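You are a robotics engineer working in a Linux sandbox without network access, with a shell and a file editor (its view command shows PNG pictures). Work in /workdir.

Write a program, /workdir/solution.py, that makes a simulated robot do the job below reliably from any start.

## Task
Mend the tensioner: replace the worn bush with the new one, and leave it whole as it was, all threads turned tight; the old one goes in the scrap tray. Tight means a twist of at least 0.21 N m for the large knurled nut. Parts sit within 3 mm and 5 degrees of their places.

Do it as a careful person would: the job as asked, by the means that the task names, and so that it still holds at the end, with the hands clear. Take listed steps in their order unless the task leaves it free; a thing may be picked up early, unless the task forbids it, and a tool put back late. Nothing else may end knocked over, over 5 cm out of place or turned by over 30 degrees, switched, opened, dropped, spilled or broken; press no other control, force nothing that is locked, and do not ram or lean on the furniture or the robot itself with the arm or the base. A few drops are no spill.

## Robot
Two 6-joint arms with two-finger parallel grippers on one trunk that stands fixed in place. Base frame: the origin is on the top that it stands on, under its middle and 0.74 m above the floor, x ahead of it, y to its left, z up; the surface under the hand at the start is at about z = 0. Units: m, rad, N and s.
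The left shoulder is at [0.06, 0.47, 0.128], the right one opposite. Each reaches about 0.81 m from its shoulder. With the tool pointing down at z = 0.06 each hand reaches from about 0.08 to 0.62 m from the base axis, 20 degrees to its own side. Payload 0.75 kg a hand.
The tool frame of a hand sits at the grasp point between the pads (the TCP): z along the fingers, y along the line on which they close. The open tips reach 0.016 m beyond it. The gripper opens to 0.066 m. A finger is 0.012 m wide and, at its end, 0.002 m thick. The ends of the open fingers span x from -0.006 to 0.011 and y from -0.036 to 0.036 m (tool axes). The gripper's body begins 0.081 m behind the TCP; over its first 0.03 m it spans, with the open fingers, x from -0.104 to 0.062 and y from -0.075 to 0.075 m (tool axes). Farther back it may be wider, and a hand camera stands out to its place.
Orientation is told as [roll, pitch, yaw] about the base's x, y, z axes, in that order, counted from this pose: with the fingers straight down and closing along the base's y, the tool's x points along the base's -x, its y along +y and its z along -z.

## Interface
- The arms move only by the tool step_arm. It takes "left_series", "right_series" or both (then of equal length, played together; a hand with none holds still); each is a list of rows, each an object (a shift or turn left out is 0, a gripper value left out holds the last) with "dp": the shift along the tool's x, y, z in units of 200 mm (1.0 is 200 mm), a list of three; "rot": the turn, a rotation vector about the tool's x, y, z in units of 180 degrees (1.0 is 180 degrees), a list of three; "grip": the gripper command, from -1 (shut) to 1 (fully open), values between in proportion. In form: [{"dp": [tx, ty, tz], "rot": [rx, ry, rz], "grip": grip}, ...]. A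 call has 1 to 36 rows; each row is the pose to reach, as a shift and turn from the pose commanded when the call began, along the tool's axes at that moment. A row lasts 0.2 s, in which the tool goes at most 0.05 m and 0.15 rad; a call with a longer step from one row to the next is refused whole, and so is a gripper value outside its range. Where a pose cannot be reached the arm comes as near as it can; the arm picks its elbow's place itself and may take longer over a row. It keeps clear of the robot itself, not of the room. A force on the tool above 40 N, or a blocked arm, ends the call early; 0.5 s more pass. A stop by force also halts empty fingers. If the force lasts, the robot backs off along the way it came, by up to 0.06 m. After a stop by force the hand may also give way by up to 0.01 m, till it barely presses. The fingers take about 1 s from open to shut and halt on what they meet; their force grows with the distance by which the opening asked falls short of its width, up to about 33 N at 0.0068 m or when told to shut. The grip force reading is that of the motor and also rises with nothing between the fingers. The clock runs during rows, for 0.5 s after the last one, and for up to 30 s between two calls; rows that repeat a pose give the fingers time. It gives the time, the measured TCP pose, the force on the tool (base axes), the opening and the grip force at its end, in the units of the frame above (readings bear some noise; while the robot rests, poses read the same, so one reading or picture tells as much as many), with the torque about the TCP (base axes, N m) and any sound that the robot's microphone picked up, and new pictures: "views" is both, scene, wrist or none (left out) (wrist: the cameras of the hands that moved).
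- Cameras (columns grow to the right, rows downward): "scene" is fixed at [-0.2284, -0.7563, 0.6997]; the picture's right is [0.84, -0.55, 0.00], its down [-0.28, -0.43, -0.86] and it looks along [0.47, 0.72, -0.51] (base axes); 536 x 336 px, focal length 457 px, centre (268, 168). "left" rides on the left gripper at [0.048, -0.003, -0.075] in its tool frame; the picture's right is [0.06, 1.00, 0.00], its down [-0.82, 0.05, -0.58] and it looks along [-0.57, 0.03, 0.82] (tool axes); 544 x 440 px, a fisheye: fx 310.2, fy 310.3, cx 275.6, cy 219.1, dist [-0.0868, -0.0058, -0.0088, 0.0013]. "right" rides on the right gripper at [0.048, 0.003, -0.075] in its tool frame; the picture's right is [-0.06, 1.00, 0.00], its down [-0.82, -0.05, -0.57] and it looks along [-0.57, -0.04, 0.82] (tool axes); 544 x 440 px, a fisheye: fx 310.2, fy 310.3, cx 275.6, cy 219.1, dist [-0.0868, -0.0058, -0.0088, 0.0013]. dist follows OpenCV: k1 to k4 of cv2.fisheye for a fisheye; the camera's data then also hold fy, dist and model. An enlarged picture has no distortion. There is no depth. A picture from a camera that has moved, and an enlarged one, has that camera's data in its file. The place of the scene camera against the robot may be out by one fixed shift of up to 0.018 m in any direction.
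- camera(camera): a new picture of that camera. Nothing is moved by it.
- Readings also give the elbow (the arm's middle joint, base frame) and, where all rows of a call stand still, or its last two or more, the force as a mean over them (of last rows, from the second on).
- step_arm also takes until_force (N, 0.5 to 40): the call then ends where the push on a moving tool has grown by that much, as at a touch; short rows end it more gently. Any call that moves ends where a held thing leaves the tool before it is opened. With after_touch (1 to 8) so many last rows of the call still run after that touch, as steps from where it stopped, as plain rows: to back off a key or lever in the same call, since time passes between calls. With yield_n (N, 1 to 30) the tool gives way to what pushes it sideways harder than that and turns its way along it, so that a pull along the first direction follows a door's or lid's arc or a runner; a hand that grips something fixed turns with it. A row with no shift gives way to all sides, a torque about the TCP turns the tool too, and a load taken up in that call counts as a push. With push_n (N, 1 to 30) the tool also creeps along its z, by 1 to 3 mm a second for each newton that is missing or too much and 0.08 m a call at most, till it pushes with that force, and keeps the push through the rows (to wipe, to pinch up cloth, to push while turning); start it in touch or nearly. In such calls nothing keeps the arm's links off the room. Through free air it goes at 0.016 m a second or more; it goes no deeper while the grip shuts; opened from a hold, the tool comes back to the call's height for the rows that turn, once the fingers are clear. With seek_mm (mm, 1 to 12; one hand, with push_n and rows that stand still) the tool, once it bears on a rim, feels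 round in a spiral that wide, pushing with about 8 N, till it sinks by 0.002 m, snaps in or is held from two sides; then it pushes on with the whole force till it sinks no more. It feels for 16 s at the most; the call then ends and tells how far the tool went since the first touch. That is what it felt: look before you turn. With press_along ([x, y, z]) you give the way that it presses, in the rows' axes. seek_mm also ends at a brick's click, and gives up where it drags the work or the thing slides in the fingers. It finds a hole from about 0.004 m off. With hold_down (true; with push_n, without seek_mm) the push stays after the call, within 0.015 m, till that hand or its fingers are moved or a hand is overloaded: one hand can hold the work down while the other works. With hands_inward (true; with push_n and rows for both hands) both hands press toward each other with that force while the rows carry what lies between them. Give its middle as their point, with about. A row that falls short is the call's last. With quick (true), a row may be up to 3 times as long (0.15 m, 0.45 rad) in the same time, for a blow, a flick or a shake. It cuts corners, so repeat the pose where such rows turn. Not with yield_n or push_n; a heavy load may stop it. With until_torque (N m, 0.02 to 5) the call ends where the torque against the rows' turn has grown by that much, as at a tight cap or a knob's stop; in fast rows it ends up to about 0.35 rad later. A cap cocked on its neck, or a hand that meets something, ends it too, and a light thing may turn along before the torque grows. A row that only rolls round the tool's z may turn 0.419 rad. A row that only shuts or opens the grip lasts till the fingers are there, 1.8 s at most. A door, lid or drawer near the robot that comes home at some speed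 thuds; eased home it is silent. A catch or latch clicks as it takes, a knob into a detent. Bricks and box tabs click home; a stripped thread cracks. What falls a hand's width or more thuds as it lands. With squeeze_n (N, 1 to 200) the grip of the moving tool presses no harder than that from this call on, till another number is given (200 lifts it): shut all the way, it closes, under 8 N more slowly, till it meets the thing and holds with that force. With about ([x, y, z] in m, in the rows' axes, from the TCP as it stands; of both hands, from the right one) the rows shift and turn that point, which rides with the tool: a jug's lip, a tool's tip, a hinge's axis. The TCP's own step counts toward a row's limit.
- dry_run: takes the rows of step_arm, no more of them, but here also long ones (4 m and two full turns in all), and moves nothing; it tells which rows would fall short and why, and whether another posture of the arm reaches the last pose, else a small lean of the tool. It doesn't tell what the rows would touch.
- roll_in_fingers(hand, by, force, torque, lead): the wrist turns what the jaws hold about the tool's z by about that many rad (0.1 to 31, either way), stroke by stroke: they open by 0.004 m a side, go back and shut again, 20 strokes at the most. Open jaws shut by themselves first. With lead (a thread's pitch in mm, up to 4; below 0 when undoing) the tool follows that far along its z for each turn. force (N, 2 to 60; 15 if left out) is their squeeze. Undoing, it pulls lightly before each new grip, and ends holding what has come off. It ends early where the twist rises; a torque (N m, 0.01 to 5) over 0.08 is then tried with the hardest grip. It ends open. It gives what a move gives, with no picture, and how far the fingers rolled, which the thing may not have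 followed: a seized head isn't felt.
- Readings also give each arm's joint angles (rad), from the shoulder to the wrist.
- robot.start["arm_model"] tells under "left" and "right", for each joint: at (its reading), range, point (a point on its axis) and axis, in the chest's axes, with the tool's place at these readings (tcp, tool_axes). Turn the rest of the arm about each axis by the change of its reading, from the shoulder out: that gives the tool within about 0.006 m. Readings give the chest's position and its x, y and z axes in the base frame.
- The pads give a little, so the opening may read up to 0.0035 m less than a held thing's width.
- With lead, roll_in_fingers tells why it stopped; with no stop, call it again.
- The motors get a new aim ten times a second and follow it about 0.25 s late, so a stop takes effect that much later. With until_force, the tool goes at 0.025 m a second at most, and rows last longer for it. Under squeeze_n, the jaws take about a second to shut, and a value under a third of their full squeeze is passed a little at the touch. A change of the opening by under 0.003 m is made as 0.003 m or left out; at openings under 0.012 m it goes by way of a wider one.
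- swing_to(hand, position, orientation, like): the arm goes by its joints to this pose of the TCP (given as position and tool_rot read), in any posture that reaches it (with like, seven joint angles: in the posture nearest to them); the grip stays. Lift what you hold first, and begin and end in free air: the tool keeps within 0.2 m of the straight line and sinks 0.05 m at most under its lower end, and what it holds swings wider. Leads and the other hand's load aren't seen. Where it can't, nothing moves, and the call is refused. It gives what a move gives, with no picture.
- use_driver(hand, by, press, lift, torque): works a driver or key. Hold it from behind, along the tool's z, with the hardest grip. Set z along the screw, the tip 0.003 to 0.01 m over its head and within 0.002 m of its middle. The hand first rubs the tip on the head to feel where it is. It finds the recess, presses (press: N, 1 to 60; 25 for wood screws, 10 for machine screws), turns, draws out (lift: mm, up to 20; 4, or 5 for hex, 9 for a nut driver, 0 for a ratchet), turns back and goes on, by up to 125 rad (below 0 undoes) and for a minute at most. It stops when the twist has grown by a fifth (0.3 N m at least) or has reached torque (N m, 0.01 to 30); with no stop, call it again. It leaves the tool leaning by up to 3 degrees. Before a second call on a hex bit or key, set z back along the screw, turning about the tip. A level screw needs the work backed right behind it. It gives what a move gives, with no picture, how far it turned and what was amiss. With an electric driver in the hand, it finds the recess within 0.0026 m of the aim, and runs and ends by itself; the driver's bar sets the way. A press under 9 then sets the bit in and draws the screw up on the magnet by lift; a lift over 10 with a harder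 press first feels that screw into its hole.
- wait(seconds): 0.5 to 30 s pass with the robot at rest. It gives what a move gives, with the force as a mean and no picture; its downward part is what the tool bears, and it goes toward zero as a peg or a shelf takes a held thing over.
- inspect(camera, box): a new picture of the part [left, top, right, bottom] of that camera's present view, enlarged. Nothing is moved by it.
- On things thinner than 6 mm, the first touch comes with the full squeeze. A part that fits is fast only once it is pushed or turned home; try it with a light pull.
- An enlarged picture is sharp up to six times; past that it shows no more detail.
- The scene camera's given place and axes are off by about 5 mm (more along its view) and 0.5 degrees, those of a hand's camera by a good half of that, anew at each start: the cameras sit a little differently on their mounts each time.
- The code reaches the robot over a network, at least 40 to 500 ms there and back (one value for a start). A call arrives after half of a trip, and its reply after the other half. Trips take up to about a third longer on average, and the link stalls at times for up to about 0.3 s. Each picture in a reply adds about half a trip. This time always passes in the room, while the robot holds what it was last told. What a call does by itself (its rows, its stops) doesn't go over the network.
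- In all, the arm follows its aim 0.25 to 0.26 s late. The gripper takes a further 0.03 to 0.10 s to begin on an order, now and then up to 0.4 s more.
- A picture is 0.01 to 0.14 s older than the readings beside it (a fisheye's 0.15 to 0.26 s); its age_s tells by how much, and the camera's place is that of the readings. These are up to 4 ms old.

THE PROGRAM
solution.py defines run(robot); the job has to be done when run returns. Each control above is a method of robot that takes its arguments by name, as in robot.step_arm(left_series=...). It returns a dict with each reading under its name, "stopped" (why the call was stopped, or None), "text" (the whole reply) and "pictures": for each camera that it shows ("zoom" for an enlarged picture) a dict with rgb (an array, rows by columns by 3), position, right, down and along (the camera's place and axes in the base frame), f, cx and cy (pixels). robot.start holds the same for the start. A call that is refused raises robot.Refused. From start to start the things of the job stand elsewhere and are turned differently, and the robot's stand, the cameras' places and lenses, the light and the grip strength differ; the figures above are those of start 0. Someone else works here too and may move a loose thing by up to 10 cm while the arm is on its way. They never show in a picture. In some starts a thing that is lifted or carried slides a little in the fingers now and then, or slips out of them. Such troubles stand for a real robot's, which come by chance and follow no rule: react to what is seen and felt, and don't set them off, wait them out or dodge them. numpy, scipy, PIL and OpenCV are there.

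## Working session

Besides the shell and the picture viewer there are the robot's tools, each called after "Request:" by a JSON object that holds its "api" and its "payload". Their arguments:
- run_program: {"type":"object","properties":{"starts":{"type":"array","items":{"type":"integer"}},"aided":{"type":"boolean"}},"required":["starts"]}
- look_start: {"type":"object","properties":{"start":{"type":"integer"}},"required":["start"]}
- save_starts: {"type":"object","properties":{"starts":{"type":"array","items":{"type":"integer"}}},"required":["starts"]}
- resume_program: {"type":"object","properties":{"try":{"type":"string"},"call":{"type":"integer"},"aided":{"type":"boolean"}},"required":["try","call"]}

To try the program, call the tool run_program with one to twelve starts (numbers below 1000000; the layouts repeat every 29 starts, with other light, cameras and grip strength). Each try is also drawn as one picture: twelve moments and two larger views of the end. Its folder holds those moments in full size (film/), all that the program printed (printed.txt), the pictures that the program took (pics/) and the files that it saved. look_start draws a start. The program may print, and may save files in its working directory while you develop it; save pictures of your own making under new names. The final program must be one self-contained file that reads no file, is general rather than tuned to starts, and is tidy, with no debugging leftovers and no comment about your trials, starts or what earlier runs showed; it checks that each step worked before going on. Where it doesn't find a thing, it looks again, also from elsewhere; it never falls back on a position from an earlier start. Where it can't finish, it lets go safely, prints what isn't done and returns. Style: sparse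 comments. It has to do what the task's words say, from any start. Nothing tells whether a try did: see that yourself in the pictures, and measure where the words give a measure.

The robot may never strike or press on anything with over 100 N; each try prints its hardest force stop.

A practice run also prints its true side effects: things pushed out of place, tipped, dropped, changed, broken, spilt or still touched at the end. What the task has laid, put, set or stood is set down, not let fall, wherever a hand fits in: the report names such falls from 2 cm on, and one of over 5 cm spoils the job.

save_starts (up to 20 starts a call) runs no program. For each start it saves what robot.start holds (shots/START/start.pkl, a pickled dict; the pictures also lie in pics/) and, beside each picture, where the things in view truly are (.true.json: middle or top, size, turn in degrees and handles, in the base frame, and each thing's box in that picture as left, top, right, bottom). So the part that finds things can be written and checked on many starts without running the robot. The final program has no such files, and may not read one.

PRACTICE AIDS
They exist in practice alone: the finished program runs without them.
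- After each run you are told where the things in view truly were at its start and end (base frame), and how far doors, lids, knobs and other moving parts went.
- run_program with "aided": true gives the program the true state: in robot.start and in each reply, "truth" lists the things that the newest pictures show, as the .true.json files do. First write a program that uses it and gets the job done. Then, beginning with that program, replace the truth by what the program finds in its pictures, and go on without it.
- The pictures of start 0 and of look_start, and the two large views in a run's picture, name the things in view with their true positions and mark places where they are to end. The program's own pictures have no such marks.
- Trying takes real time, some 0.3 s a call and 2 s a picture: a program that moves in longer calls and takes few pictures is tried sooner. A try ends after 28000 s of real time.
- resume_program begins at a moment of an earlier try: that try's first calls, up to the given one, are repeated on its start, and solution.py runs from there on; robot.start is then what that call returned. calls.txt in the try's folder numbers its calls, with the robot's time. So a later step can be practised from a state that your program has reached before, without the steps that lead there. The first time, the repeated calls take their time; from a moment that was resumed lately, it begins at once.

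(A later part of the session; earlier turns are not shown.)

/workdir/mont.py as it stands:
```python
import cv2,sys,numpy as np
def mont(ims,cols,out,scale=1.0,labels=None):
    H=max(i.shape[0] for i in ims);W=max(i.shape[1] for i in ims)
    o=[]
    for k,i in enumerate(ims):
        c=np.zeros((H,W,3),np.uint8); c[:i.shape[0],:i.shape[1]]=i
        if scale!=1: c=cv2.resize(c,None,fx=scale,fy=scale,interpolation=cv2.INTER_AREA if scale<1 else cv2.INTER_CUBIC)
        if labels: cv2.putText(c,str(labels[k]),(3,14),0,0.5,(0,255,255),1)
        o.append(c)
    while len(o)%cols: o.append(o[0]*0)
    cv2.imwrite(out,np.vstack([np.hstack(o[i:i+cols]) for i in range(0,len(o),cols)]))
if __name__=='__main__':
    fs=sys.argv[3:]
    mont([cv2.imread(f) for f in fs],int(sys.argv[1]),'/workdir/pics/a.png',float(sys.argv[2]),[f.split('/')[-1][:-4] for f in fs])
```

Request:
{"api": "resume_program", "payload": {"try": "runs/013_start14", "call": 155, "aided": true}}

```text
start 14: the program crashed; ended at 191 s after 10 calls; force stops 0; side effects: jockey wheel is still touched; picture: runs/014_start14/film.png
truly, at the start (base frame, m): jockey pulley middle [0.26, 0.09, 0.037], turned -90.0 degrees; new bush middle [0.161, 0.098, 0.017], turned 56.0 degrees; steel end collar middle [0.26, 0.09, 0.065], turned -90.0 degrees; large knurled nut middle [0.26, 0.09, 0.077], turned -90.0 degrees; worn bush middle [0.26, 0.09, 0.043], turned -90.0 degrees; scrap tray top [0.233, -0.179, 0.004], turned -55.0 degrees; scrap tray middle [0.233, -0.179, 0.015], turned -55.0 degrees; leaflet middle [0.518, 0.124, 0.133], turned -78.0 degrees; axle grease tin middle [0.65, 0.56, 0.035], turned -5.0 degrees
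truly, at the end (base frame, m): jockey pulley middle [0.26, 0.09, 0.037], turned -89.0 degrees; new bush middle [0.161, 0.098, 0.017], turned 56.0 degrees; steel end collar middle [0.203, 0.232, 0.005], turned -90.0 degrees; large knurled nut middle [0.278, 0.216, 0.007], turned 119.0 degrees; worn bush middle [0.26, 0.09, 0.043], turned -89.0 degrees; scrap tray top [0.233, -0.179, 0.004], turned -55.0 degrees; leaflet middle [0.518, 0.124, 0.133], turned -78.0 degrees; scrap tray middle [0.233, -0.179, 0.015], turned -55.0 degrees
Traceback (most recent call last):
  File "solution.py", line 493, in run
    at(Rt,xr+[0,0,0.003],TR); at(Rt,xr,TR,tries=2); see(Rt,1); Rt.grip(0); dbg(st(Rt)); Rt.look(Rt.p,0.03);  L.look(L.p,0.03)
                              ~~^^^^^^^^^^^^^^^^^^
  File "solution.py", line 489, in at
    R,p=site[A.side]; ok=A.goto(p+R@x,R@Rw,**k); dbg('at',ok,(A.p-p-R@x)*1e3,np.degrees(turn_of(A.R@(R@Rw).T)),st(A)); assert ok
                                                                                                                              ^^
AssertionError
```

```bash
cd /workdir; d=$(ls -d runs/* | tail -1); cut -c1-170 $d/dbg.txt; python3 mont.py 4 0.8 $(ls $d/pics/*zoom.png)
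```

```text
at True [-0.38  0.34  0.57] [0.39 0.11 0.13] r #3 t185 p[261.5  89.6  79.4] q[ 1.14  0.55  1.4   0.42  0.66 -0.66] w46.0 gf0.1 F[3.1 3.2 2.4] T[-0.15  0.08  0.11] 
see right 4 [-1.69  1.43 -1.78] [ 0.58 -3.45 -1.32] 0.53
at True [1.31 0.24 4.1 ] [ 0.52 -0.35  0.07] r #8 t189 p[262.5  88.6  74.1] q[ 1.14  0.56  1.41  0.42  0.64 -0.66] w46.0 gf0.0 F[-1.8 -6.6  8.3] T[ 1.31 -0.23 -0.04] 
at False [1.56 1.4  6.68] [ 0.84 -0.39 -0.15] r #10 t191 p[262.6  89.6  73.7] q[ 1.14  0.56  1.41  0.42  0.63 -0.66] w46.0 gf0.1 F[ -3.6 -12.3  11.7] T[ 1.47 -0.42  0.  ]ls: cannot access 'runs/014_start14/pics/*zoom.png': No such file or directory
Traceback (most recent call last):
  File "/workdir/mont.py", line 14, in <module>
    mont([cv2.imread(f) for f in fs],int(sys.argv[1]),'/workdir/pics/a.png',float(sys.argv[2]),[f.split('/')[-1][:-4] for f in fs])
    ~~~~^^^^^^^^^^^^^^^^^^^^^^^^^^^^^^^^^^^^^^^^^^^^^^^^^^^^^^^^^^^^^^^^^^^^^^^^^^^^^^^^^^^^^^^^^^^^^^^^^^^^^^^^^^^^^^^^^^^^^^^^^^^
  File "/workdir/mont.py", line 3, in mont
    H=max(i.shape[0] for i in ims);W=max(i.shape[1] for i in ims)
ValueError: max() iterable argument is empty
```

```bash
cd /workdir; ls; ls runs; wc -l src/*.py; cat mk.sh
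```

```text
an1.py
an2.py
an3.py
an4.py
an5.py
an6.py
an7.py
an8.py
an9.py
armlib.py
dev.py
devlib.py
devrun.py
exp.py
exp1.py
explib.py
geo0.py
kin.py
mk.sh
mont.py
ov.py
pics
plot.py
poses.pkl
runs
shots
solution.py
src
start0
t1.py
t2.py
tfit.py
tru.py
vis.py
002_start1
004_start14
005_start14
006_start1
006_start14
006_start18
006_start19
007_start14
008_start14
009_start14
010_start14
011_start1
012_start14
013_start14
014_start14
   48 src/a_base.py
   73 src/b_shapes.py
  157 src/c_view.py
   44 src/d_hand.py
  134 src/e_arm.py
  456 total
#!/bin/bash
cat src/*.py devrun.py ${1:-exp1.py} > solution.py
```

```bash
cd /workdir; cat src/a_base.py src/b_shapes.py src/c_view.py
```

```text
"""Replace the tensioner's worn bush with the new one and put the worn one in the scrap tray."""
import cv2
import numpy as np
from scipy.spatial.transform import Rotation

MM = 1e-3
UP = np.array([0.0, 0.0, 1.0])
EYE = np.eye(3)


class Failed(Exception):
    pass


def turn(w):
    return Rotation.from_rotvec(w).as_matrix()


def turn_of(R):
    return Rotation.from_matrix(R).as_rotvec()


def ortho(M):
    u, _, v = np.linalg.svd(M)
    return u @ v


def norm(v):
    return np.linalg.norm(v, axis=-1)


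def unit(v):
    return v / (norm(v)[..., None] + 1e-12)


def flat(angle):
    return np.array([np.cos(angle), np.sin(angle), 0.0])


def bearing(v):
    return np.arctan2(v[1], v[0])


def tool(heading, tilt=0.0):
    """Tool axes with the fingers down, raised by tilt toward heading, and closing level across it."""
    return turn(UP * heading) @ turn([0, -tilt, 0]) @ np.diag([-1.0, 1.0, -1.0])


# ---------------------------------------------------------------- shapes

class Shape:
    """Upright round pieces (radius, foot, top, chamfer, bore radius, y) in mm, on a plate if given."""

    def __init__(self, *pieces, plate=None):
        self.pieces = np.array([p + (0,) * (6 - len(p)) for p in pieces], float).reshape(-1, 6) * MM
        self.plate = plate

    def edges(self, eye):
        """Points and tangents of the edges seen from eye, with the number of their piece (plate: -1)."""
        out = []

        def add(P, T, k):
            out.append((P, np.broadcast_to(T, P.shape), np.full(len(P), k)))

        for k, (r, foot, top, ch, bore, y) in enumerate(self.pieces):
            mid = np.array([0, y, 0])
            to = eye - mid
            a = bearing(to) + np.linspace(0, 2 * np.pi, int(18 + r / MM * 1.6), endpoint=False)
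            out_, along = np.c_[np.cos(a), np.sin(a), 0 * a], np.c_[-np.sin(a), np.cos(a), 0 * a]
            near = out_ @ to > r
            every = np.ones(len(a), bool)
            rings = [(r - ch, top, every), (r, top - ch, every), (r, foot + ch, near)]
            if bore:
                rings += [(bore + ch, top, every), (bore, top - ch, out_ @ to < bore)]
            for radius, z, seen in rings:
                add(mid + out_[seen] * radius + UP * z, along[seen], k)
            if norm(to[:2]) > 1.3 * r:
                for side in (-1, 1):
                    z = np.arange(foot + 2 * MM, top - 1.9 * MM, 2.5 * MM)
                    add(mid + r * flat(bearing(to) + side * np.arccos(r / norm(to[:2]))) + np.outer(z, UP), UP, k)
        if self.plate:
            half = np.array(self.plate) * MM
            for axis, side in ((0, -1), (0, 1), (1, -1), (1, 1)):
                s = np.arange(-half[1 - axis] + 4 * MM, half[1 - axis] - 3 * MM, 2.5 * MM)
                z = 0 if eye[axis] * side > half[axis] else half[2]
                add(np.outer(s, EYE[1 - axis]) + EYE[axis] * side * half[axis] + UP * z, EYE[1 - axis], -1)
        P, T, K = (np.concatenate(x) for x in zip(*out))
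        seen = ~self.hides(P, eye)
        return P[seen], T[seen], K[seen]

    def hides(self, P, eye):
        hidden, D = np.zeros(len(P), bool), eye - P
        dz = np.where(abs(D[:, 2]) < 1e-6, 1e-6, D[:, 2])
        for r, foot, top, ch, bore, y in self.pieces:
            Q = P[:, :2] - [0, y]
            t0, t1 = np.sort([(foot + ch / 2 - P[:, 2]) / dz, (top - ch / 2 - P[:, 2]) / dz], axis=0)
            t0, t1 = np.maximum(t0, 0), np.minimum(t1, 1)
            t = np.clip(-(Q * D[:, :2]).sum(1) / (D[:, :2] ** 2 + 1e-12).sum(1), t0, t1)
            in_bore = (norm(Q) < bore + ch) & (P[:, 2] > top - 1.5 * ch)
            hidden |= (t1 > t0) & (norm(Q + t[:, None] * D[:, :2]) < r - ch / 2) & ~in_bore
        return hidden


def raised(piece, dz):
    return (piece[0], piece[1] + dz, piece[2] + dz) + piece[3:]


PLATE = (35, 60, 11.5)
BOLTS = [(5, 11.5, 17, 0.6, 2.2, y) for y in (-48, 48)]
SPINDLE = [(5, 59, 87, 1), (8, 24, 60, 1)]
PULLEY = [(29, 44, 50, 0.8), (29, 24, 30, 0.8), (20, 30, 44, 0.8)]
FLANGE, BARREL = (16, 24, 33, 0.8, 8.25), (11, 0, 24.5, 0.8)
COLLAR, NUT = (15, 0, 10, 0.8, 5.5), (16, 0, 14, 1, 5)
STACK = [raised(FLANGE, 26), raised(COLLAR, 60), raised(NUT, 70)]


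def tensioner(parts):
    """The tensioner with so many of bush, collar and nut on it."""
    return Shape(*SPINDLE, *BOLTS, *PULLEY, *STACK[:parts], plate=PLATE)


# ---------------------------------------------------------------- pictures

class View:
    """A picture with its camera. shift corrects the camera's place; covers tells where fingers are."""

    def __init__(self, picture, shift=0.0, covers=None):
        self.rgb = picture['rgb']
        self.p = np.array(picture['position'], float) + shift
        self.R = ortho(np.column_stack([picture['right'], picture['down'], picture['along']]))
        self.f = np.array([picture['f'], picture.get('fy', picture['f'])])
        self.c = np.array([picture['cx'], picture['cy']]) - 0.5
        self.dist = picture.get('dist')
        self.size = np.array(self.rgb.shape[1::-1])
        self.covers = covers
        self.log = np.log(cv2.GaussianBlur(self.rgb.astype('f4'), (0, 0), 0.9) + 8)

    def project(self, P):
        C = (P - self.p) @ self.R
        if self.dist is None:
            return C[..., :2] / np.maximum(C[..., 2:], 1e-4) * self.f + self.c
        r = norm(C[..., :2])[..., None] + 1e-12
        t = np.minimum(np.arctan2(r, C[..., 2:]), 1.4)
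        return C[..., :2] / r * t * np.polyval([*self.dist[::-1], 1], t * t) * self.f + self.c

    def shows(self, P):
        uv = self.project(P)
        ok = ((uv > 3) & (uv < self.size - 4)).all(-1)
        if self.dist is not None:
            ok &= norm(uv - self.c) < 0.92 * self.f[0]
        return ok & ~self.covers(P - self.p) if self.covers else ok

    def sample(self, uv, image=None):
        image = self.log if image is None else image
        n = uv.size // 2
        rows = np.resize(uv.astype('f4'), (-(-n // 1024), 1024, 2))
        out = cv2.remap(image, rows, None, cv2.INTER_LINEAR, borderMode=cv2.BORDER_REPLICATE)
        return out.reshape((-1,) + image.shape[2:])[:n].reshape(uv.shape[:-1] + image.shape[2:])

    def scale(self, p):
        return self.f[0] / norm(p - self.p)

    def outline(self, shape, R, p, only=None):
        """The shape's visible edge points at this pose, their pixels and their normals there."""
        P, T, K = shape.edges(R.T @ (self.p - p))
        W = P @ R.T + p
        ok = self.shows(W) & (True if only is None else only(K))
        P, W, T, K = P[ok], W[ok], T[ok], K[ok]
        uv = self.project(W)
        d = unit(self.project(W + T @ R.T * 1e-5) - uv)
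        return P, K, uv, np.c_[d[:, 1], -d[:, 0]]

    def strength(self, uv, n, gap, image=None):
        g = norm(self.sample(uv + gap * n, image) - self.sample(uv - gap * n, image))
        return g * g / (g * g + 0.15 ** 2)

    def slide(self, shape, R, p, shifts, step, only=None):
        """For each shift, how well the shape then lies on the picture's edges."""
        P, _, uv, n = self.outline(shape, R, p, only)
        if len(P) < 12:
            return np.zeros(len(shifts))
        every = len(P) // 120 + 1
        W, n = (P @ R.T + p)[::every] + shifts[:, None], n[::every]
        blur = max(0.5, 0.4 * step * self.scale(p))
        image, uv, gap = cv2.GaussianBlur(self.log, (0, 0), blur), self.project(W), 1 + blur
        s = self.strength(uv, n, gap, image) - self.strength(uv, n[:, ::-1] * [1, -1], gap, image)
        return (s * self.shows(W)).mean(1)

    def across(self, p, span, step, depths=(0,)):
        """Shifts of p across the line of sight, at these depths along it."""
        z = unit(p - self.p)
        x = unit(np.cross(self.R[:, 1], z))
        return grid(span, step, depths) @ np.array([x, np.cross(z, x), z])

    def crossings(self, uv, n, reach):
        """Offsets along n and strengths of the four clearest edges near each point."""
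        k = np.arange(-np.ceil(reach) - 2, np.ceil(reach) + 2.1)
        line = uv[:, None] + k[:, None] * n[:, None]
        t = n[:, None, ::-1] * [1.5, -1.5]
        profile = (self.sample(line - t) + self.sample(line) + self.sample(line + t)) / 3
        g = norm(profile[:, 2:] - profile[:, :-2])
        a, b, c = g[:, :-2], g[:, 1:-1], g[:, 2:]
        off = k[2:-2] + 0.5 * (a - c) / np.minimum(a - 2 * b + c, -1e-6)
        peak = np.where((b >= a) & (b > c), b * b / (b * b + 0.1 ** 2), 0)
        best = np.argsort(-peak, 1)[:, :4]
        return np.take_along_axis(off, best, 1), np.take_along_axis(peak, best, 1)

    def fit(self, shape, R, p, reaches, prior, only=None):
        """Pull the shape onto the picture's edges. prior: rotation, place and their six spreads in its axes."""
        R0, p0, spread = prior
        axes = np.kron(np.eye(2), R0)
        stiff = axes @ np.diag(1 / np.square(spread)) @ axes.T
        score = 0.0
        for reach in reaches:
            P, _, uv, n = self.outline(shape, R, p, only)
            if len(P) < 12:
                return R, p, 0.0
            px = MM * self.scale(p)
            off, peak = self.crossings(uv, n, max(3, reach * px))
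            Q = P @ R.T
            J = np.column_stack([((self.project(Q + p + 1e-6 * a) - uv) * n).sum(1) * 1e6 for a in EYE])
            J = np.hstack([J, np.cross(Q, J)])
            x, pull = np.zeros(6), np.r_[p0 - p, turn_of(R0 @ R.T)]
            for sigma in np.maximum(np.geomspace(0.5, 0.2, 6) * reach * px, 0.8):
                e = off - (J @ x)[:, None]
                w = peak * np.exp(-0.5 * (e / sigma) ** 2)
                score = w.max(1).mean()
                w = w / (w.sum(1, keepdims=True) + 0.3) / (0.7 * px) ** 2
                x += np.linalg.solve(J.T @ (J * w.sum(1)[:, None]) + stiff, J.T @ (w * e).sum(1) + stiff @ (pull - x))
            R, p = turn(x[3:]) @ R, p + x[:3]
        return R, p, score



def grid(span, step, heights=(0,)):
    g = np.arange(-span, span + step / 2, step)
    return np.stack(np.meshgrid(g, g, heights), -1).reshape(-1, 3)


def match_hue(view, hue, inside, outside, shifts):
    """For each shift, how well the points inside have the hue and the points outside do not."""
    score = 0.0
    for P, sign in ((inside, 0.5), (outside, -0.5)):
        W = P + shifts[:, None]
        score = score + sign * (view.sample(view.project(W), hue) * view.shows(W)).sum(1) / max(len(P), 1)
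    return score


def greenness(view):
    g = view.log[..., 1] - view.log[..., 0]
    return np.clip((g - np.percentile(g[view.log.mean(2) > 3.6], 30) - 0.2) / 0.08, -1, 1).astype('f4')


def fit_tensioner(view, parts, R, p):
    """The tensioner's pose in a hand's picture, from a guess good to some centimetres and degrees."""
    shape, green, G = tensioner(parts), greenness(view), grid(0.075, 0.0075, [0.012])
    rim = np.maximum(abs(G[:, 0]) - 0.035, abs(G[:, 1]) - 0.06)
    R1, p1 = R, p
    for span, step, yaws in ((0.05, 0.005, [0]), (0.008, 0.002, np.radians([-8, -4, 0, 4, 8]))):
        on = (rim < -MM) & ~shape.hides(G, R.T @ (view.p - p1))
        off = ~on & (rim < 0.012) & (abs(rim) > MM)
        D, Rs = grid(span, step) @ R.T, [R @ turn(UP * yaw) for yaw in yaws]
        score = np.array([match_hue(view, green, G[on] @ r.T + p1, G[off] @ r.T + p1, D) for r in Rs])
        i, j = np.unravel_index(score.argmax(), score.shape)
        R1, p1 = Rs[i], p1 + D[j]
    prior = (R, p, [0.03, 0.03, 0.015, 0.06, 0.06, 0.06])
    R2, p2, _ = view.fit(shape, R1, p1, [6, 4, 2], prior, lambda k: k < 0)
    tries = []
    for Rs, ps in ((R, p), (R1, p1), (R2, p2)):
        D = view.across(ps + UP * 0.05, 0.012, 1.5 * MM, np.arange(-12, 13, 6) * MM)
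        d = D[np.argmax(view.slide(shape, Rs, ps, D, 1.5 * MM, lambda k: (k >= 0) & (k != 2) & (k != 3)))]
        tries.append((Rs, ps + d))
    lean = turn(np.cross(R2[:, 2], d) / 0.04)
    tries += [(R, p), (R2, p2), (lean @ R2, p2 + 0.012 * (R2 - lean @ R2)[:, 2])]
    R1, p1, _ = max((view.fit(shape, *t, [4, 2.5, 1.2], prior) for t in tries), key=lambda f: f[2])
    return view.fit(shape, R1, p1, [2, 1, 0.6], prior)
```

```bash
cd /workdir; cat src/d_hand.py src/e_arm.py devrun.py dev.py exp1.py
```

```text
# ---------------------------------------------------------------- the fingers in a hand's picture

def finger_corners(width):
    """Outer edge, tip and inner edge of the +y finger, in the tool frame."""
    return np.array([[11.9, 11.3, -4], [8.5, 0, 16], [-1.8, 0, 16], [-10.1, 0, -34]]) * MM + [0, width / 2, 0]


def finger_cover(R, camera, width):
    """Tells which sight lines (base axes) from the camera's place in the tool meet a finger."""
    walls = []
    for side in (-1, 1):
        V = finger_corners(width) * [1, side, 1] - camera
        N = unit(np.cross(V[:-1], V[1:]))
        walls.append(N * np.sign(N @ V.mean(0))[:, None] @ R.T)

    def covers(D):
        D = unit(D)
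        return (D @ walls[0].T > -0.012).all(-1) | (D @ walls[1].T > -0.012).all(-1) | (D @ R[:, 2] < 0.4)
    return covers


def camera_shift(view, R, p, width):
    """How far the hand's camera sits off its given place (tool axes), from the fingers' outline."""
    P, T = [], []
    for side in (-1, 1):
        c = finger_corners(width) * [1, side, 1]
        for a, b, t0, t1 in ((c[0], c[1], 0.1, 0.9), (c[1], c[2], 0.15, 0.85), (c[2], c[3], 0.04, 0.5)):
            P += [a + t * (b - a) for t in np.linspace(t0, t1, 12)]
            T += [(b - a) * side] * 12
    W = np.array(P) @ R.T + p
    d = unit(view.project(W + np.array(T) @ R.T * 1e-3) - view.project(W))
    n = np.c_[d[:, 1], -d[:, 0]]
    grey, best = view.log.mean(2), np.zeros(3)
    for span, step, gap in ((12, 1, 3), (1.5, 0.25, 1.2), (0.5, 0.1, 1)):
        g = np.arange(-span, span + step / 2, step) * MM
        S = best + np.stack(np.meshgrid(g, g, g), -1).reshape(-1, 3)
        uv = view.project(W - (S @ R.T)[:, None])
        light = np.exp(grey) if step < 1 else grey
        contrast = view.sample(uv - gap * n, light) - view.sample(uv + gap * n, light)
        score = np.tanh(contrast / (60 if step < 1 else 0.6)).mean(1)
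        best = S[np.argmax(score)]
    return best


# ---------------------------------------------------------------- arms

JOINTS = [0, 1, 3, 4, 5, 6]
SLACK = np.array([3, 12, 6, 2, 2, 2]) * 1e-3
STIFFNESS = np.array([80, 270, 230, 60, 90, 30])


class Arm:
    """One arm. Joint friction leaves each joint SLACK short of its aim; the moves make up for that."""

    def __init__(self, robot, side):
        self.robot, self.side = robot, side
        start = robot.start
        model, chest = start['arm_model'][side], np.array(start['chest position'])
        self.q0 = np.array(model['at'])[JOINTS]
        self.range = np.array(model['range'])[JOINTS]
        self.points = np.array(model['point'])[JOINTS] + chest
        self.axes = unit(np.array(model['axis'])[JOINTS])
        self.p0, self.R0 = np.array(model['tcp']) + chest, ortho(np.array(model['tool_axes']).T)
        self.shoulder = self.points[1]
        self.read(start)
        self.aim, self.trust = self.q.copy(), 0.0
        self.shift = camera_shift(View(start['pictures'][side]), self.R, self.p, self.width)
        self.camera = self.R.T @ (start['pictures'][side]['position'] - self.p) + self.shift
        self.lens = View(start['pictures'][side])
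        self.mount = self.R.T @ self.lens.R

    def fk(self, q):
        R, t, axes, points = EYE, np.zeros(3), [], []
        for a, p, d in zip(self.axes, self.points, q - self.q0):
            axes.append(R @ a)
            points.append(R @ p + t)
            r = turn(a * d)
            R, t = R @ r, t + R @ (p - r @ p)
        p = R @ self.p0 + t
        return p, R @ self.R0, np.vstack([np.cross(axes, p - np.array(points)).T, np.array(axes).T])

    def ik(self, p, R, q):
        w = np.array([1, 1, 1, 0.2, 0.2, 0.2])
        for _ in range(40):
            p1, R1, J = self.fk(q)
            J = J * w[:, None]
            d = np.linalg.solve(J.T @ J + 1e-5 * np.eye(6), J.T @ (np.r_[p - p1, turn_of(R @ R1.T)] * w))
            q = q + d * 0.3 / max(0.3, abs(d).max())
            if abs(d).max() < 1e-5:
                break
        return q

    def read(self, reply):
        r = {k[len(self.side) + 1:]: v for k, v in reply.items() if k.startswith(self.side + '_')}
        q = np.array(r['joint angles'])[JOINTS]
        p, R, J = self.fk(q)
        R_read = Rotation.from_euler('xyz', r['tool_rot']).as_matrix() @ tool(0)
        w = 1 / np.array([0.3, 0.3, 0.3, 1, 1, 1])
        e = np.r_[r['position'] - p, turn_of(R_read @ R.T)] * w
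        self.q = q + np.linalg.lstsq(np.vstack([J * w[:, None], np.eye(6) / 0.6]), np.r_[e, np.zeros(6)], rcond=None)[0]
        self.p, self.R, self.J = self.fk(self.q)
        self.width, self.force, self.torque = r['gripper_width'], np.array(r['wrist_force']), np.array(r['torque'])

    def send(self, aims, grip=None, **options):
        """Play these joint aims as rows; tells why the arm was stopped, if it was."""
        for i in range(0, len(aims), 36):
            p0, R0, _ = self.fk(self.aim)
            rows = []
            for q in aims[i:i + 36]:
                p, R, _ = self.fk(q)
                rows.append({'dp': (R0.T @ (p - p0) / 0.2).tolist(), 'rot': (turn_of(R0.T @ R) / np.pi).tolist()})
                if grip is not None:
                    rows[-1]['grip'] = grip
            reply = self.robot.step_arm(**{self.side + '_series': rows}, **options)
            self.read(reply)
            self.aim = q if abs(q - self.q).max() < 0.15 else self.ik(p, R, self.q)
            if reply['stopped']:
                self.aim, self.trust = self.q.copy(), 0.0
                return reply['stopped']

    def follow(self, path, free=True, push=None, **options):
        """Go through these joint readings. free: nothing is touched, so what is missed at the end is learnt."""
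        aims, q, lead = [], self.q, np.clip(self.aim - self.q, -SLACK, SLACK)
        load, way = self.aim - self.q - lead, np.zeros(6)
        for i, q1 in enumerate(path, 1):
            moves = abs(q1 - q) > 2e-4 / len(path)
            way = np.where(moves, np.sign(q1 - q), way)
            lead, q = np.where(moves, way * SLACK, lead), q1
            aims.append(q + lead + load * (1 - i / len(path)))
            if push is not None:
                aims[-1] = aims[-1] + self.fk(q)[2][:3].T @ push / STIFFNESS * i / len(path)
        stopped = self.send(aims + aims[-1:], **options)
        if free and not stopped:
            self.aim = self.aim - (q - self.q) * (1 - self.trust) * (way != 0)
            self.trust = 0.5
        return stopped

    def move(self, p, R=None, step=0.03, **options):
        R = self.R if R is None else R
        w = turn_of(R @ self.R.T)
        n = int(max(1, np.ceil(norm(p - self.p) / step), np.ceil(norm(w) / 0.1)))
        path = [self.q]
        for t in np.arange(1, n + 1) / n:
            path.append(self.ik(self.p + (p - self.p) * t, turn(w * t) @ self.R, path[-1]))
        return self.follow(path[1:], **options)

    def bend(self, q):
        """Go to these joint readings by the joints."""
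        ends = [self.fk(self.q + (q - self.q) * t) for t in np.linspace(0, 1, 9)]
        n = 8 * max(max(norm(a[0] - b[0]) / 0.03, norm(turn_of(a[1] @ b[1].T)) / 0.1) for a, b in zip(ends, ends[1:]))
        return self.follow(np.linspace(self.q, q, int(max(n, abs(q - self.q).max() / 0.15)) + 2)[1:])

    def goto(self, p, R=None, within=0.8 * MM, tries=4, **options):
        R = self.R if R is None else R
        for _ in range(tries):
            if self.move(p, R, **options):
                return False
            if norm((self.p - p) * [1, 1, 0.6]) < within and norm(turn_of(R @ self.R.T)) < 15 * within:
                break
        return norm(self.p - p) < within + 4 * MM

    def grip(self, width, squeeze=200):
        self.send([self.aim], grip=float(np.clip(width / 0.033 - 1, -1, 1)), squeeze_n=squeeze)

    def look(self, at=None, radius=0.0):
        """A picture from this hand, enlarged round the place at if one is given."""
        covers = finger_cover(self.R, self.camera, self.width)
        if at is None:
            picture = self.robot.camera(camera=self.side)['pictures'][self.side]
        else:
            self.lens.R, self.lens.p = self.R @ self.mount, self.p + self.R @ self.camera
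            half = np.clip(radius * self.lens.scale(at), 46, 200)
            u, v = np.clip(self.lens.project(at), half, self.lens.size - half)
            box = [int(x) for x in (u - half, v - half, u + half, v + half)]
            picture = self.robot.inspect(camera=self.side, box=box)['pictures']['zoom']
        return View(picture, self.R @ self.shift, covers)


import pickle
np.set_printoptions(precision=2,suppress=True,linewidth=200)
def dbg(*a): print(*a,file=open('dbg.txt','a'))
class Rec:
    def __init__(s,robot,base=None):
        s.r=robot; s.start=dict(base or {},**robot.start); s.Refused=robot.Refused
        if base: s.start['pictures']=base['pictures']
        s.log=[('start',{},s.start)]; s.last=dict(s.start); s.n=0
    def __getattr__(s,n):
        def f(**k):
            r=getattr(s.r,n)(**k); s.log.append((n,k,r)); s.last.update(r); s.n+=1
            if r.get('stopped'): dbg('STOP',s.n,r['stopped'])
            return r
        return f
    def save(s,name='log.pkl'): pickle.dump(s.log,open(name,'wb'))
def tr(rb,*names): return [(t['name'][-6:],t['centre'],t['yaw'],t['tilt']) for t in rb.last.get('truth',[]) if 'centre' in t and any(n in t['name'] for n in names)]
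def st(A):
    r=A.robot.last
    return '%s #%d t%.0f p%s q%s w%.1f gf%s F%s T%s %s'%(A.side[0],A.robot.n,r['time_s'],np.round(A.p*1e3,1),A.q,A.width*1e3,r[A.side+'_grasp_force'],A.force,A.torque,r['text'].split('1.0]]')[-1].replace('\n',';')[:200])
def resumed(robot,s,base=None):
    base=base or pickle.load(open('/workdir/shots/%d/start.pkl'%s,'rb')); rb=Rec(robot,base); now=rb.start; rb.start=base
    arms=[Arm(rb,h) for h in('left','right')]
    for A in arms: A.read(now); A.aim=A.q.copy()
    return rb,*arms
import pickle,glob,sys,time
for _f in sorted(glob.glob('/workdir/src/*.py')): exec(compile(open(_f).read(),_f,'exec'))
from mont import mont
np.set_printoptions(precision=2,suppress=True,linewidth=200)
def rpy(r): return Rotation.from_euler('xyz',r).as_matrix()@np.diag([-1.,1,-1])
def draw(v,shape,R,p,gain=1.7,im=None,col=(0,255,0)):
    if im is None: im=np.clip(v.rgb[...,::-1]*gain,0,255).astype('u1').copy()
    for u in v.outline(shape,R,p)[2]: cv2.circle(im,tuple(np.round(u*16).astype(int)),10,col,-1,cv2.LINE_AA,4)
    return im
def pics(run,shift=None):
    """yield (index, view, hand R, hand p, width, reply, hand) for hand pictures in a log"""
    log=pickle.load(open(f'/workdir/runs/{run}/log.pkl','rb')); last=dict(log[0][2]); s=int(run.split('start')[1]); st=pickle.load(open(f'/workdir/shots/{s%29}/start.pkl','rb')) if s<29 else log[0][2]
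    SH={h:camera_shift(View(st['pictures'][h]),rpy(st[h+'_tool_rot']),np.array(st[h+'_position']),0.066) for h in('left','right')}
    for i,(n,k,r) in enumerate(log):
        if n=='note': continue
        if 'left_position' in r or 'right_position' in r: last.update(r)
        if n in('camera','inspect') and k['camera']!='scene':
            h=k['camera']; R=rpy(last[h+'_tool_rot']); p=np.array(last[h+'_position']); pic=r['pictures'].get('zoom') or r['pictures'][h]
            w=last[h+'_gripper_width']; cam=R.T@(np.array(pic['position'])-p)+SH[h]
            yield i,View(pic,R@SH[h],finger_cover(R,cam,w)),R,p,w,r,h
def run(robot):
  rb,L,Rt=resumed(robot,14)
  try:
    c=np.array([0.26,0.09,0]); site={'left':(EYE,c),'right':(turn(np.radians([-1.5,1.3,-1.5])),c+[0,-0.004,-0.0015])}
    def see(A,parts,z=0.04,rad=0.075):
        v=A.look(); R,p,sc=fit_tensioner(v,parts,*site[A.side]); site[A.side]=(R,p)
        dbg('see',A.side,rb.n,np.degrees(turn_of(R)),(p+R[:,2]*0.05-c-UP*0.05)*1e3,round(sc,2)); assert sc>0.38
    def at(A,x,Rw,**k):
        R,p=site[A.side]; ok=A.goto(p+R@x,R@Rw,**k); dbg('at',ok,(A.p-p-R@x)*1e3,np.degrees(turn_of(A.R@(R@Rw).T)),st(A)); assert ok
    CORNER=np.array([0.0085,0,0.016])
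    TR=tool(np.pi/2,np.radians(37)); xr=UP*0.0505-TR@CORNER+[0,0.004,0]
    at(Rt,xr+[0,0,0.012],TR); see(Rt,1)
    at(Rt,xr+[0,0,0.003],TR); at(Rt,xr,TR,tries=2); see(Rt,1); Rt.grip(0); dbg(st(Rt)); Rt.look(Rt.p,0.03);  L.look(L.p,0.03)
    R,p=site['right']; p0=Rt.p.copy(); R0=Rt.R.copy()
    for i in range(1,12):
        s=Rt.move(p0,R0,free=False,push=R[:,2]*3*i); L.read(rb.last); dbg(3*i,st(Rt)); dbg('     ',L.p*1e3,L.force)
        L.look(L.p,0.03); dbg(tr(rb,'worn','pulley'))
        if s or Rt.width<0.029: break
        p0=p0+R[:,2]*((Rt.p-p0)@R[:,2])
        if Rt.p[2]>0.09: break
  finally: rb.save()
```

View /workdir/runs/014_start14/film.png

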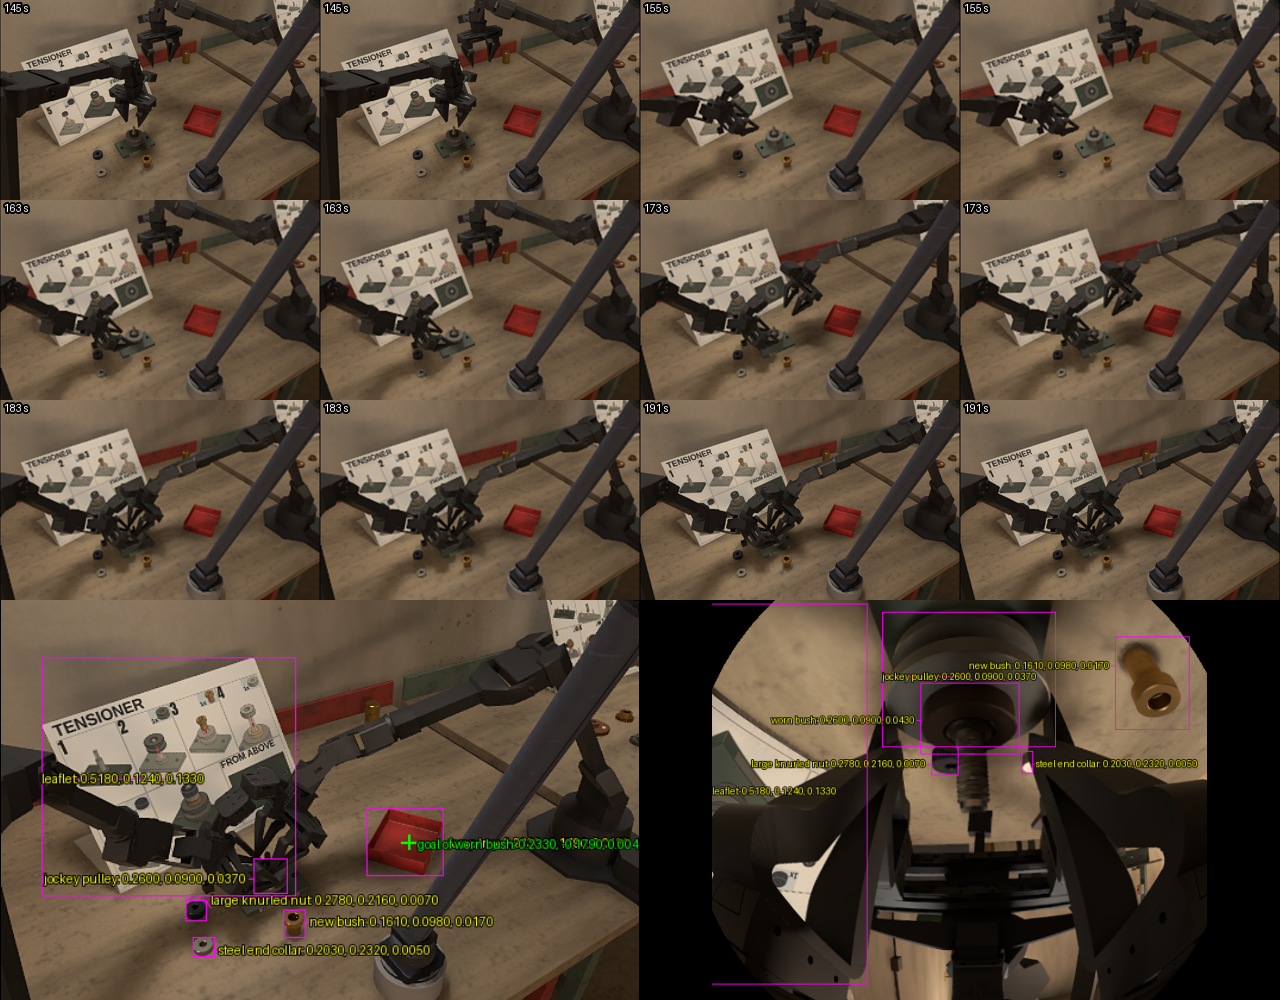

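```bash
cd /workdir; ls runs/010_start14 runs/010_start14/film runs/014_start14/pics; cat runs/010_start14/dbg.txt | tail -40 | cut -c1-400; cat shots/14/*scene*.true.json 2>/dev/null | head -100; ls shots/14 shots/14/pics
```

```text
runs/010_start14:
calls.txt
dbg.txt
film
film.png
log.pkl
pics
printed.txt
solution.py

runs/010_start14/film:
00_0s.png
01_21s.png
02_33s.png
03_50s.png
04_62s.png
05_79s.png
06_91s.png
07_108s.png
08_121s.png
09_143s.png
10_160s.png
11_178s.png

runs/014_start14/pics:
185_right.json
185_right.png
190_right.json
190_right.png
t 136 p [201.037 228.267  17.571] rot [0.02, -0.065, -1.128] q6 -0.06 w 0.0288 gf 33.3 F [-1.1, 0.4, 11.7] T [0.3, 0.09, 0.1] 
t 137 p [201.02  228.243  17.07 ] rot [0.02, -0.066, -1.128] q6 -0.06 w 0.0288 gf 32.8 F [-1.6, 4.1, 20.5] T [0.28, 0.25, 0.06] 
down [('collar', [0.203, 0.232, 0.005], -90.0, 0)]
t 138 p [206.7   230.972  15.549] rot [0.026, -0.066, -1.129] q6 -0.07 w 0.0464 gf 0.1 F [3.4, 5.7, 12.8] T [0.13, 0.38, -0.01] 
    0 [-0.354  0.947  1.349] [-0.537 -0.178 -0.008] 
put [('collar', [0.203, 0.232, 0.005], -90.0, 0)]
    0 [-1.004  1.075  0.942] [-0.109  0.043 -0.436] 
    0 [-3.399 -0.393 -2.839] [ 0.443  0.203 -0.096] 
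    1 [-1.52  -1.188 -0.715] [0.187 0.07  0.273] 
    2 [-1.485 -0.666 -0.893] [0.31  0.137 0.107] 
    3 [-0.42  -0.104 -0.814] [0.311 0.126 0.178] 
    0 [ 2.136 -0.45   0.841] [ 0.173 -0.095 -0.017] 
    1 [ 0.084  1.096 -1.052] [0.043 0.171 0.095] 
t 150 p [256.91   85.682  64.62 ] rot [0.012, -0.029, -1.127] q6 -0.02 w 0.0308 gf 32.9 F [3.4, -6.1, -0.5] T [-0.15, -0.07, -0.02] 
t 151 p [257.323  85.464  67.876] rot [0.015, -0.024, -1.133] q6 -0.02 w 0.0308 gf 32.8 F [2.8, -4.8, -5.9] T [0.16, 0.12, 0.06] 
t 152 p [256.86   85.416  74.329] rot [0.016, -0.025, -1.131] q6 -0.02 w 0.0308 gf 32.6 F [1.6, -2.9, -9.6] T [-0.27, -0.06, 0.01] 
t 154 p [257.535  84.938  90.047] rot [0.016, -0.019, -1.133] q6 -0.02 w 0.0308 gf 33.3 F [4.4, -8.8, -6.2] T [0.28, 0.02, -0.02] 
t 156 p [257.237  85.553 113.895] rot [0.014, -0.019, -1.129] q6 -0.02 w 0.0308 gf 33.4 F [1.3, -3.0, -10.3] T [-0.17, -0.11, 0.02] 
up [('pulley', [0.26, 0.091, 0.087], -90.0, 0), ('n bush', [0.26, 0.091, 0.092], -90.0, 0)]
    0 [-2.84   0.999 -3.134] [ 0.718 -0.1   -0.412] 
    0 [ 2.338 -1.204  3.541] [-0.453 -0.257 -0.032] 
    1 [ 2.408 -1.408  3.808] [-0.619 -0.304  0.083] 
held [('n bush', [0.238, -0.001, 0.035], -99.0, 48)] [ 0.242 -0.011  0.057]
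t 162 p [240.024 -16.654  55.096] rot [0.017, -0.044, -1.127] q6 0.10 w 0.0308 gf 33.3 F [0.4, 1.7, 11.2] T [0.24, 0.13, -0.02] 
t 163 p [240.385 -17.512  55.002] rot [0.017, -0.049, -1.128] q6 0.10 w 0.0308 gf 33.0 F [0.2, 0.6, 14.4] T [0.38, 0.17, 0.0] 
t 164 p [241.178 -18.842  54.401] rot [0.018, -0.057, -1.127] q6 0.10 w 0.0308 gf 33.1 F [0.1, 1.0, 15.3] T [0.37, 0.17, 0.01] 
t 164 p [242.159 -20.201  54.165] rot [0.018, -0.065, -1.128] q6 0.10 w 0.0308 gf 33.1 F [0.1, 0.5, 17.9] T [0.38, 0.14, 0.04] 
t 166 p [242.875 -21.705  53.781] rot [0.018, -0.073, -1.128] q6 0.10 w 0.0308 gf 32.7 F [3.3, -5.2, 18.8] T [0.37, 0.15, 0.0] 
t 166 p [243.572 -23.258  53.334] rot [0.016, -0.082, -1.127] q6 0.10 w 0.0308 gf 33.2 F [2.4, -4.4, 20.6] T [0.34, 0.13, -0.02] 
t 167 p [243.978 -24.343  52.833] rot [0.016, -0.089, -1.127] q6 0.11 w 0.0308 gf 33.2 F [3.6, -6.5, 21.9] T [0.31, 0.09, -0.03] 
t 168 p [244.637 -25.512  52.259] rot [0.016, -0.096, -1.127] q6 0.10 w 0.0308 gf 33.1 F [3.3, -6.3, 21.5] T [0.3, 0.1, -0.01] 
down [('n bush', [0.242, -0.009, 0.035], -108.0, 62)]
t 171 p [244.623 -25.915  52.326] rot [0.014, -0.098, -1.13] q6 0.10 w 0.0480 gf 0.1 F [0.3, -1.4, 1.2] T [0.1, -0.07, -0.02] 
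    0 [-2.031  1.1   -3.959] [-3.855 -1.689 -0.39 ] 
put [('n bush', [0.2, 0.02, 0.027], -81.0, 14)]
    0 [ -2.925   8.757 -13.999] [-0.571 -0.464  0.212] 
    0 [1.102 0.082 2.584] [-1.689 -0.123  0.009] 
    1 [ 1.217 -0.523  3.879] [-1.292 -0.044  0.087] 
    2 [ 0.548 -0.778  1.012] [-0.567 -0.184  0.25 ] 
    3 [ 0.639 -0.216  0.951] [-0.126 -0.089  0.084] 
shots/14:
pics
start.pkl

shots/14/pics:
000_left.json
000_left.png
000_left.true.json
000_right.json
000_right.png
000_right.true.json
000_scene.json
000_scene.png
000_scene.true.json
```

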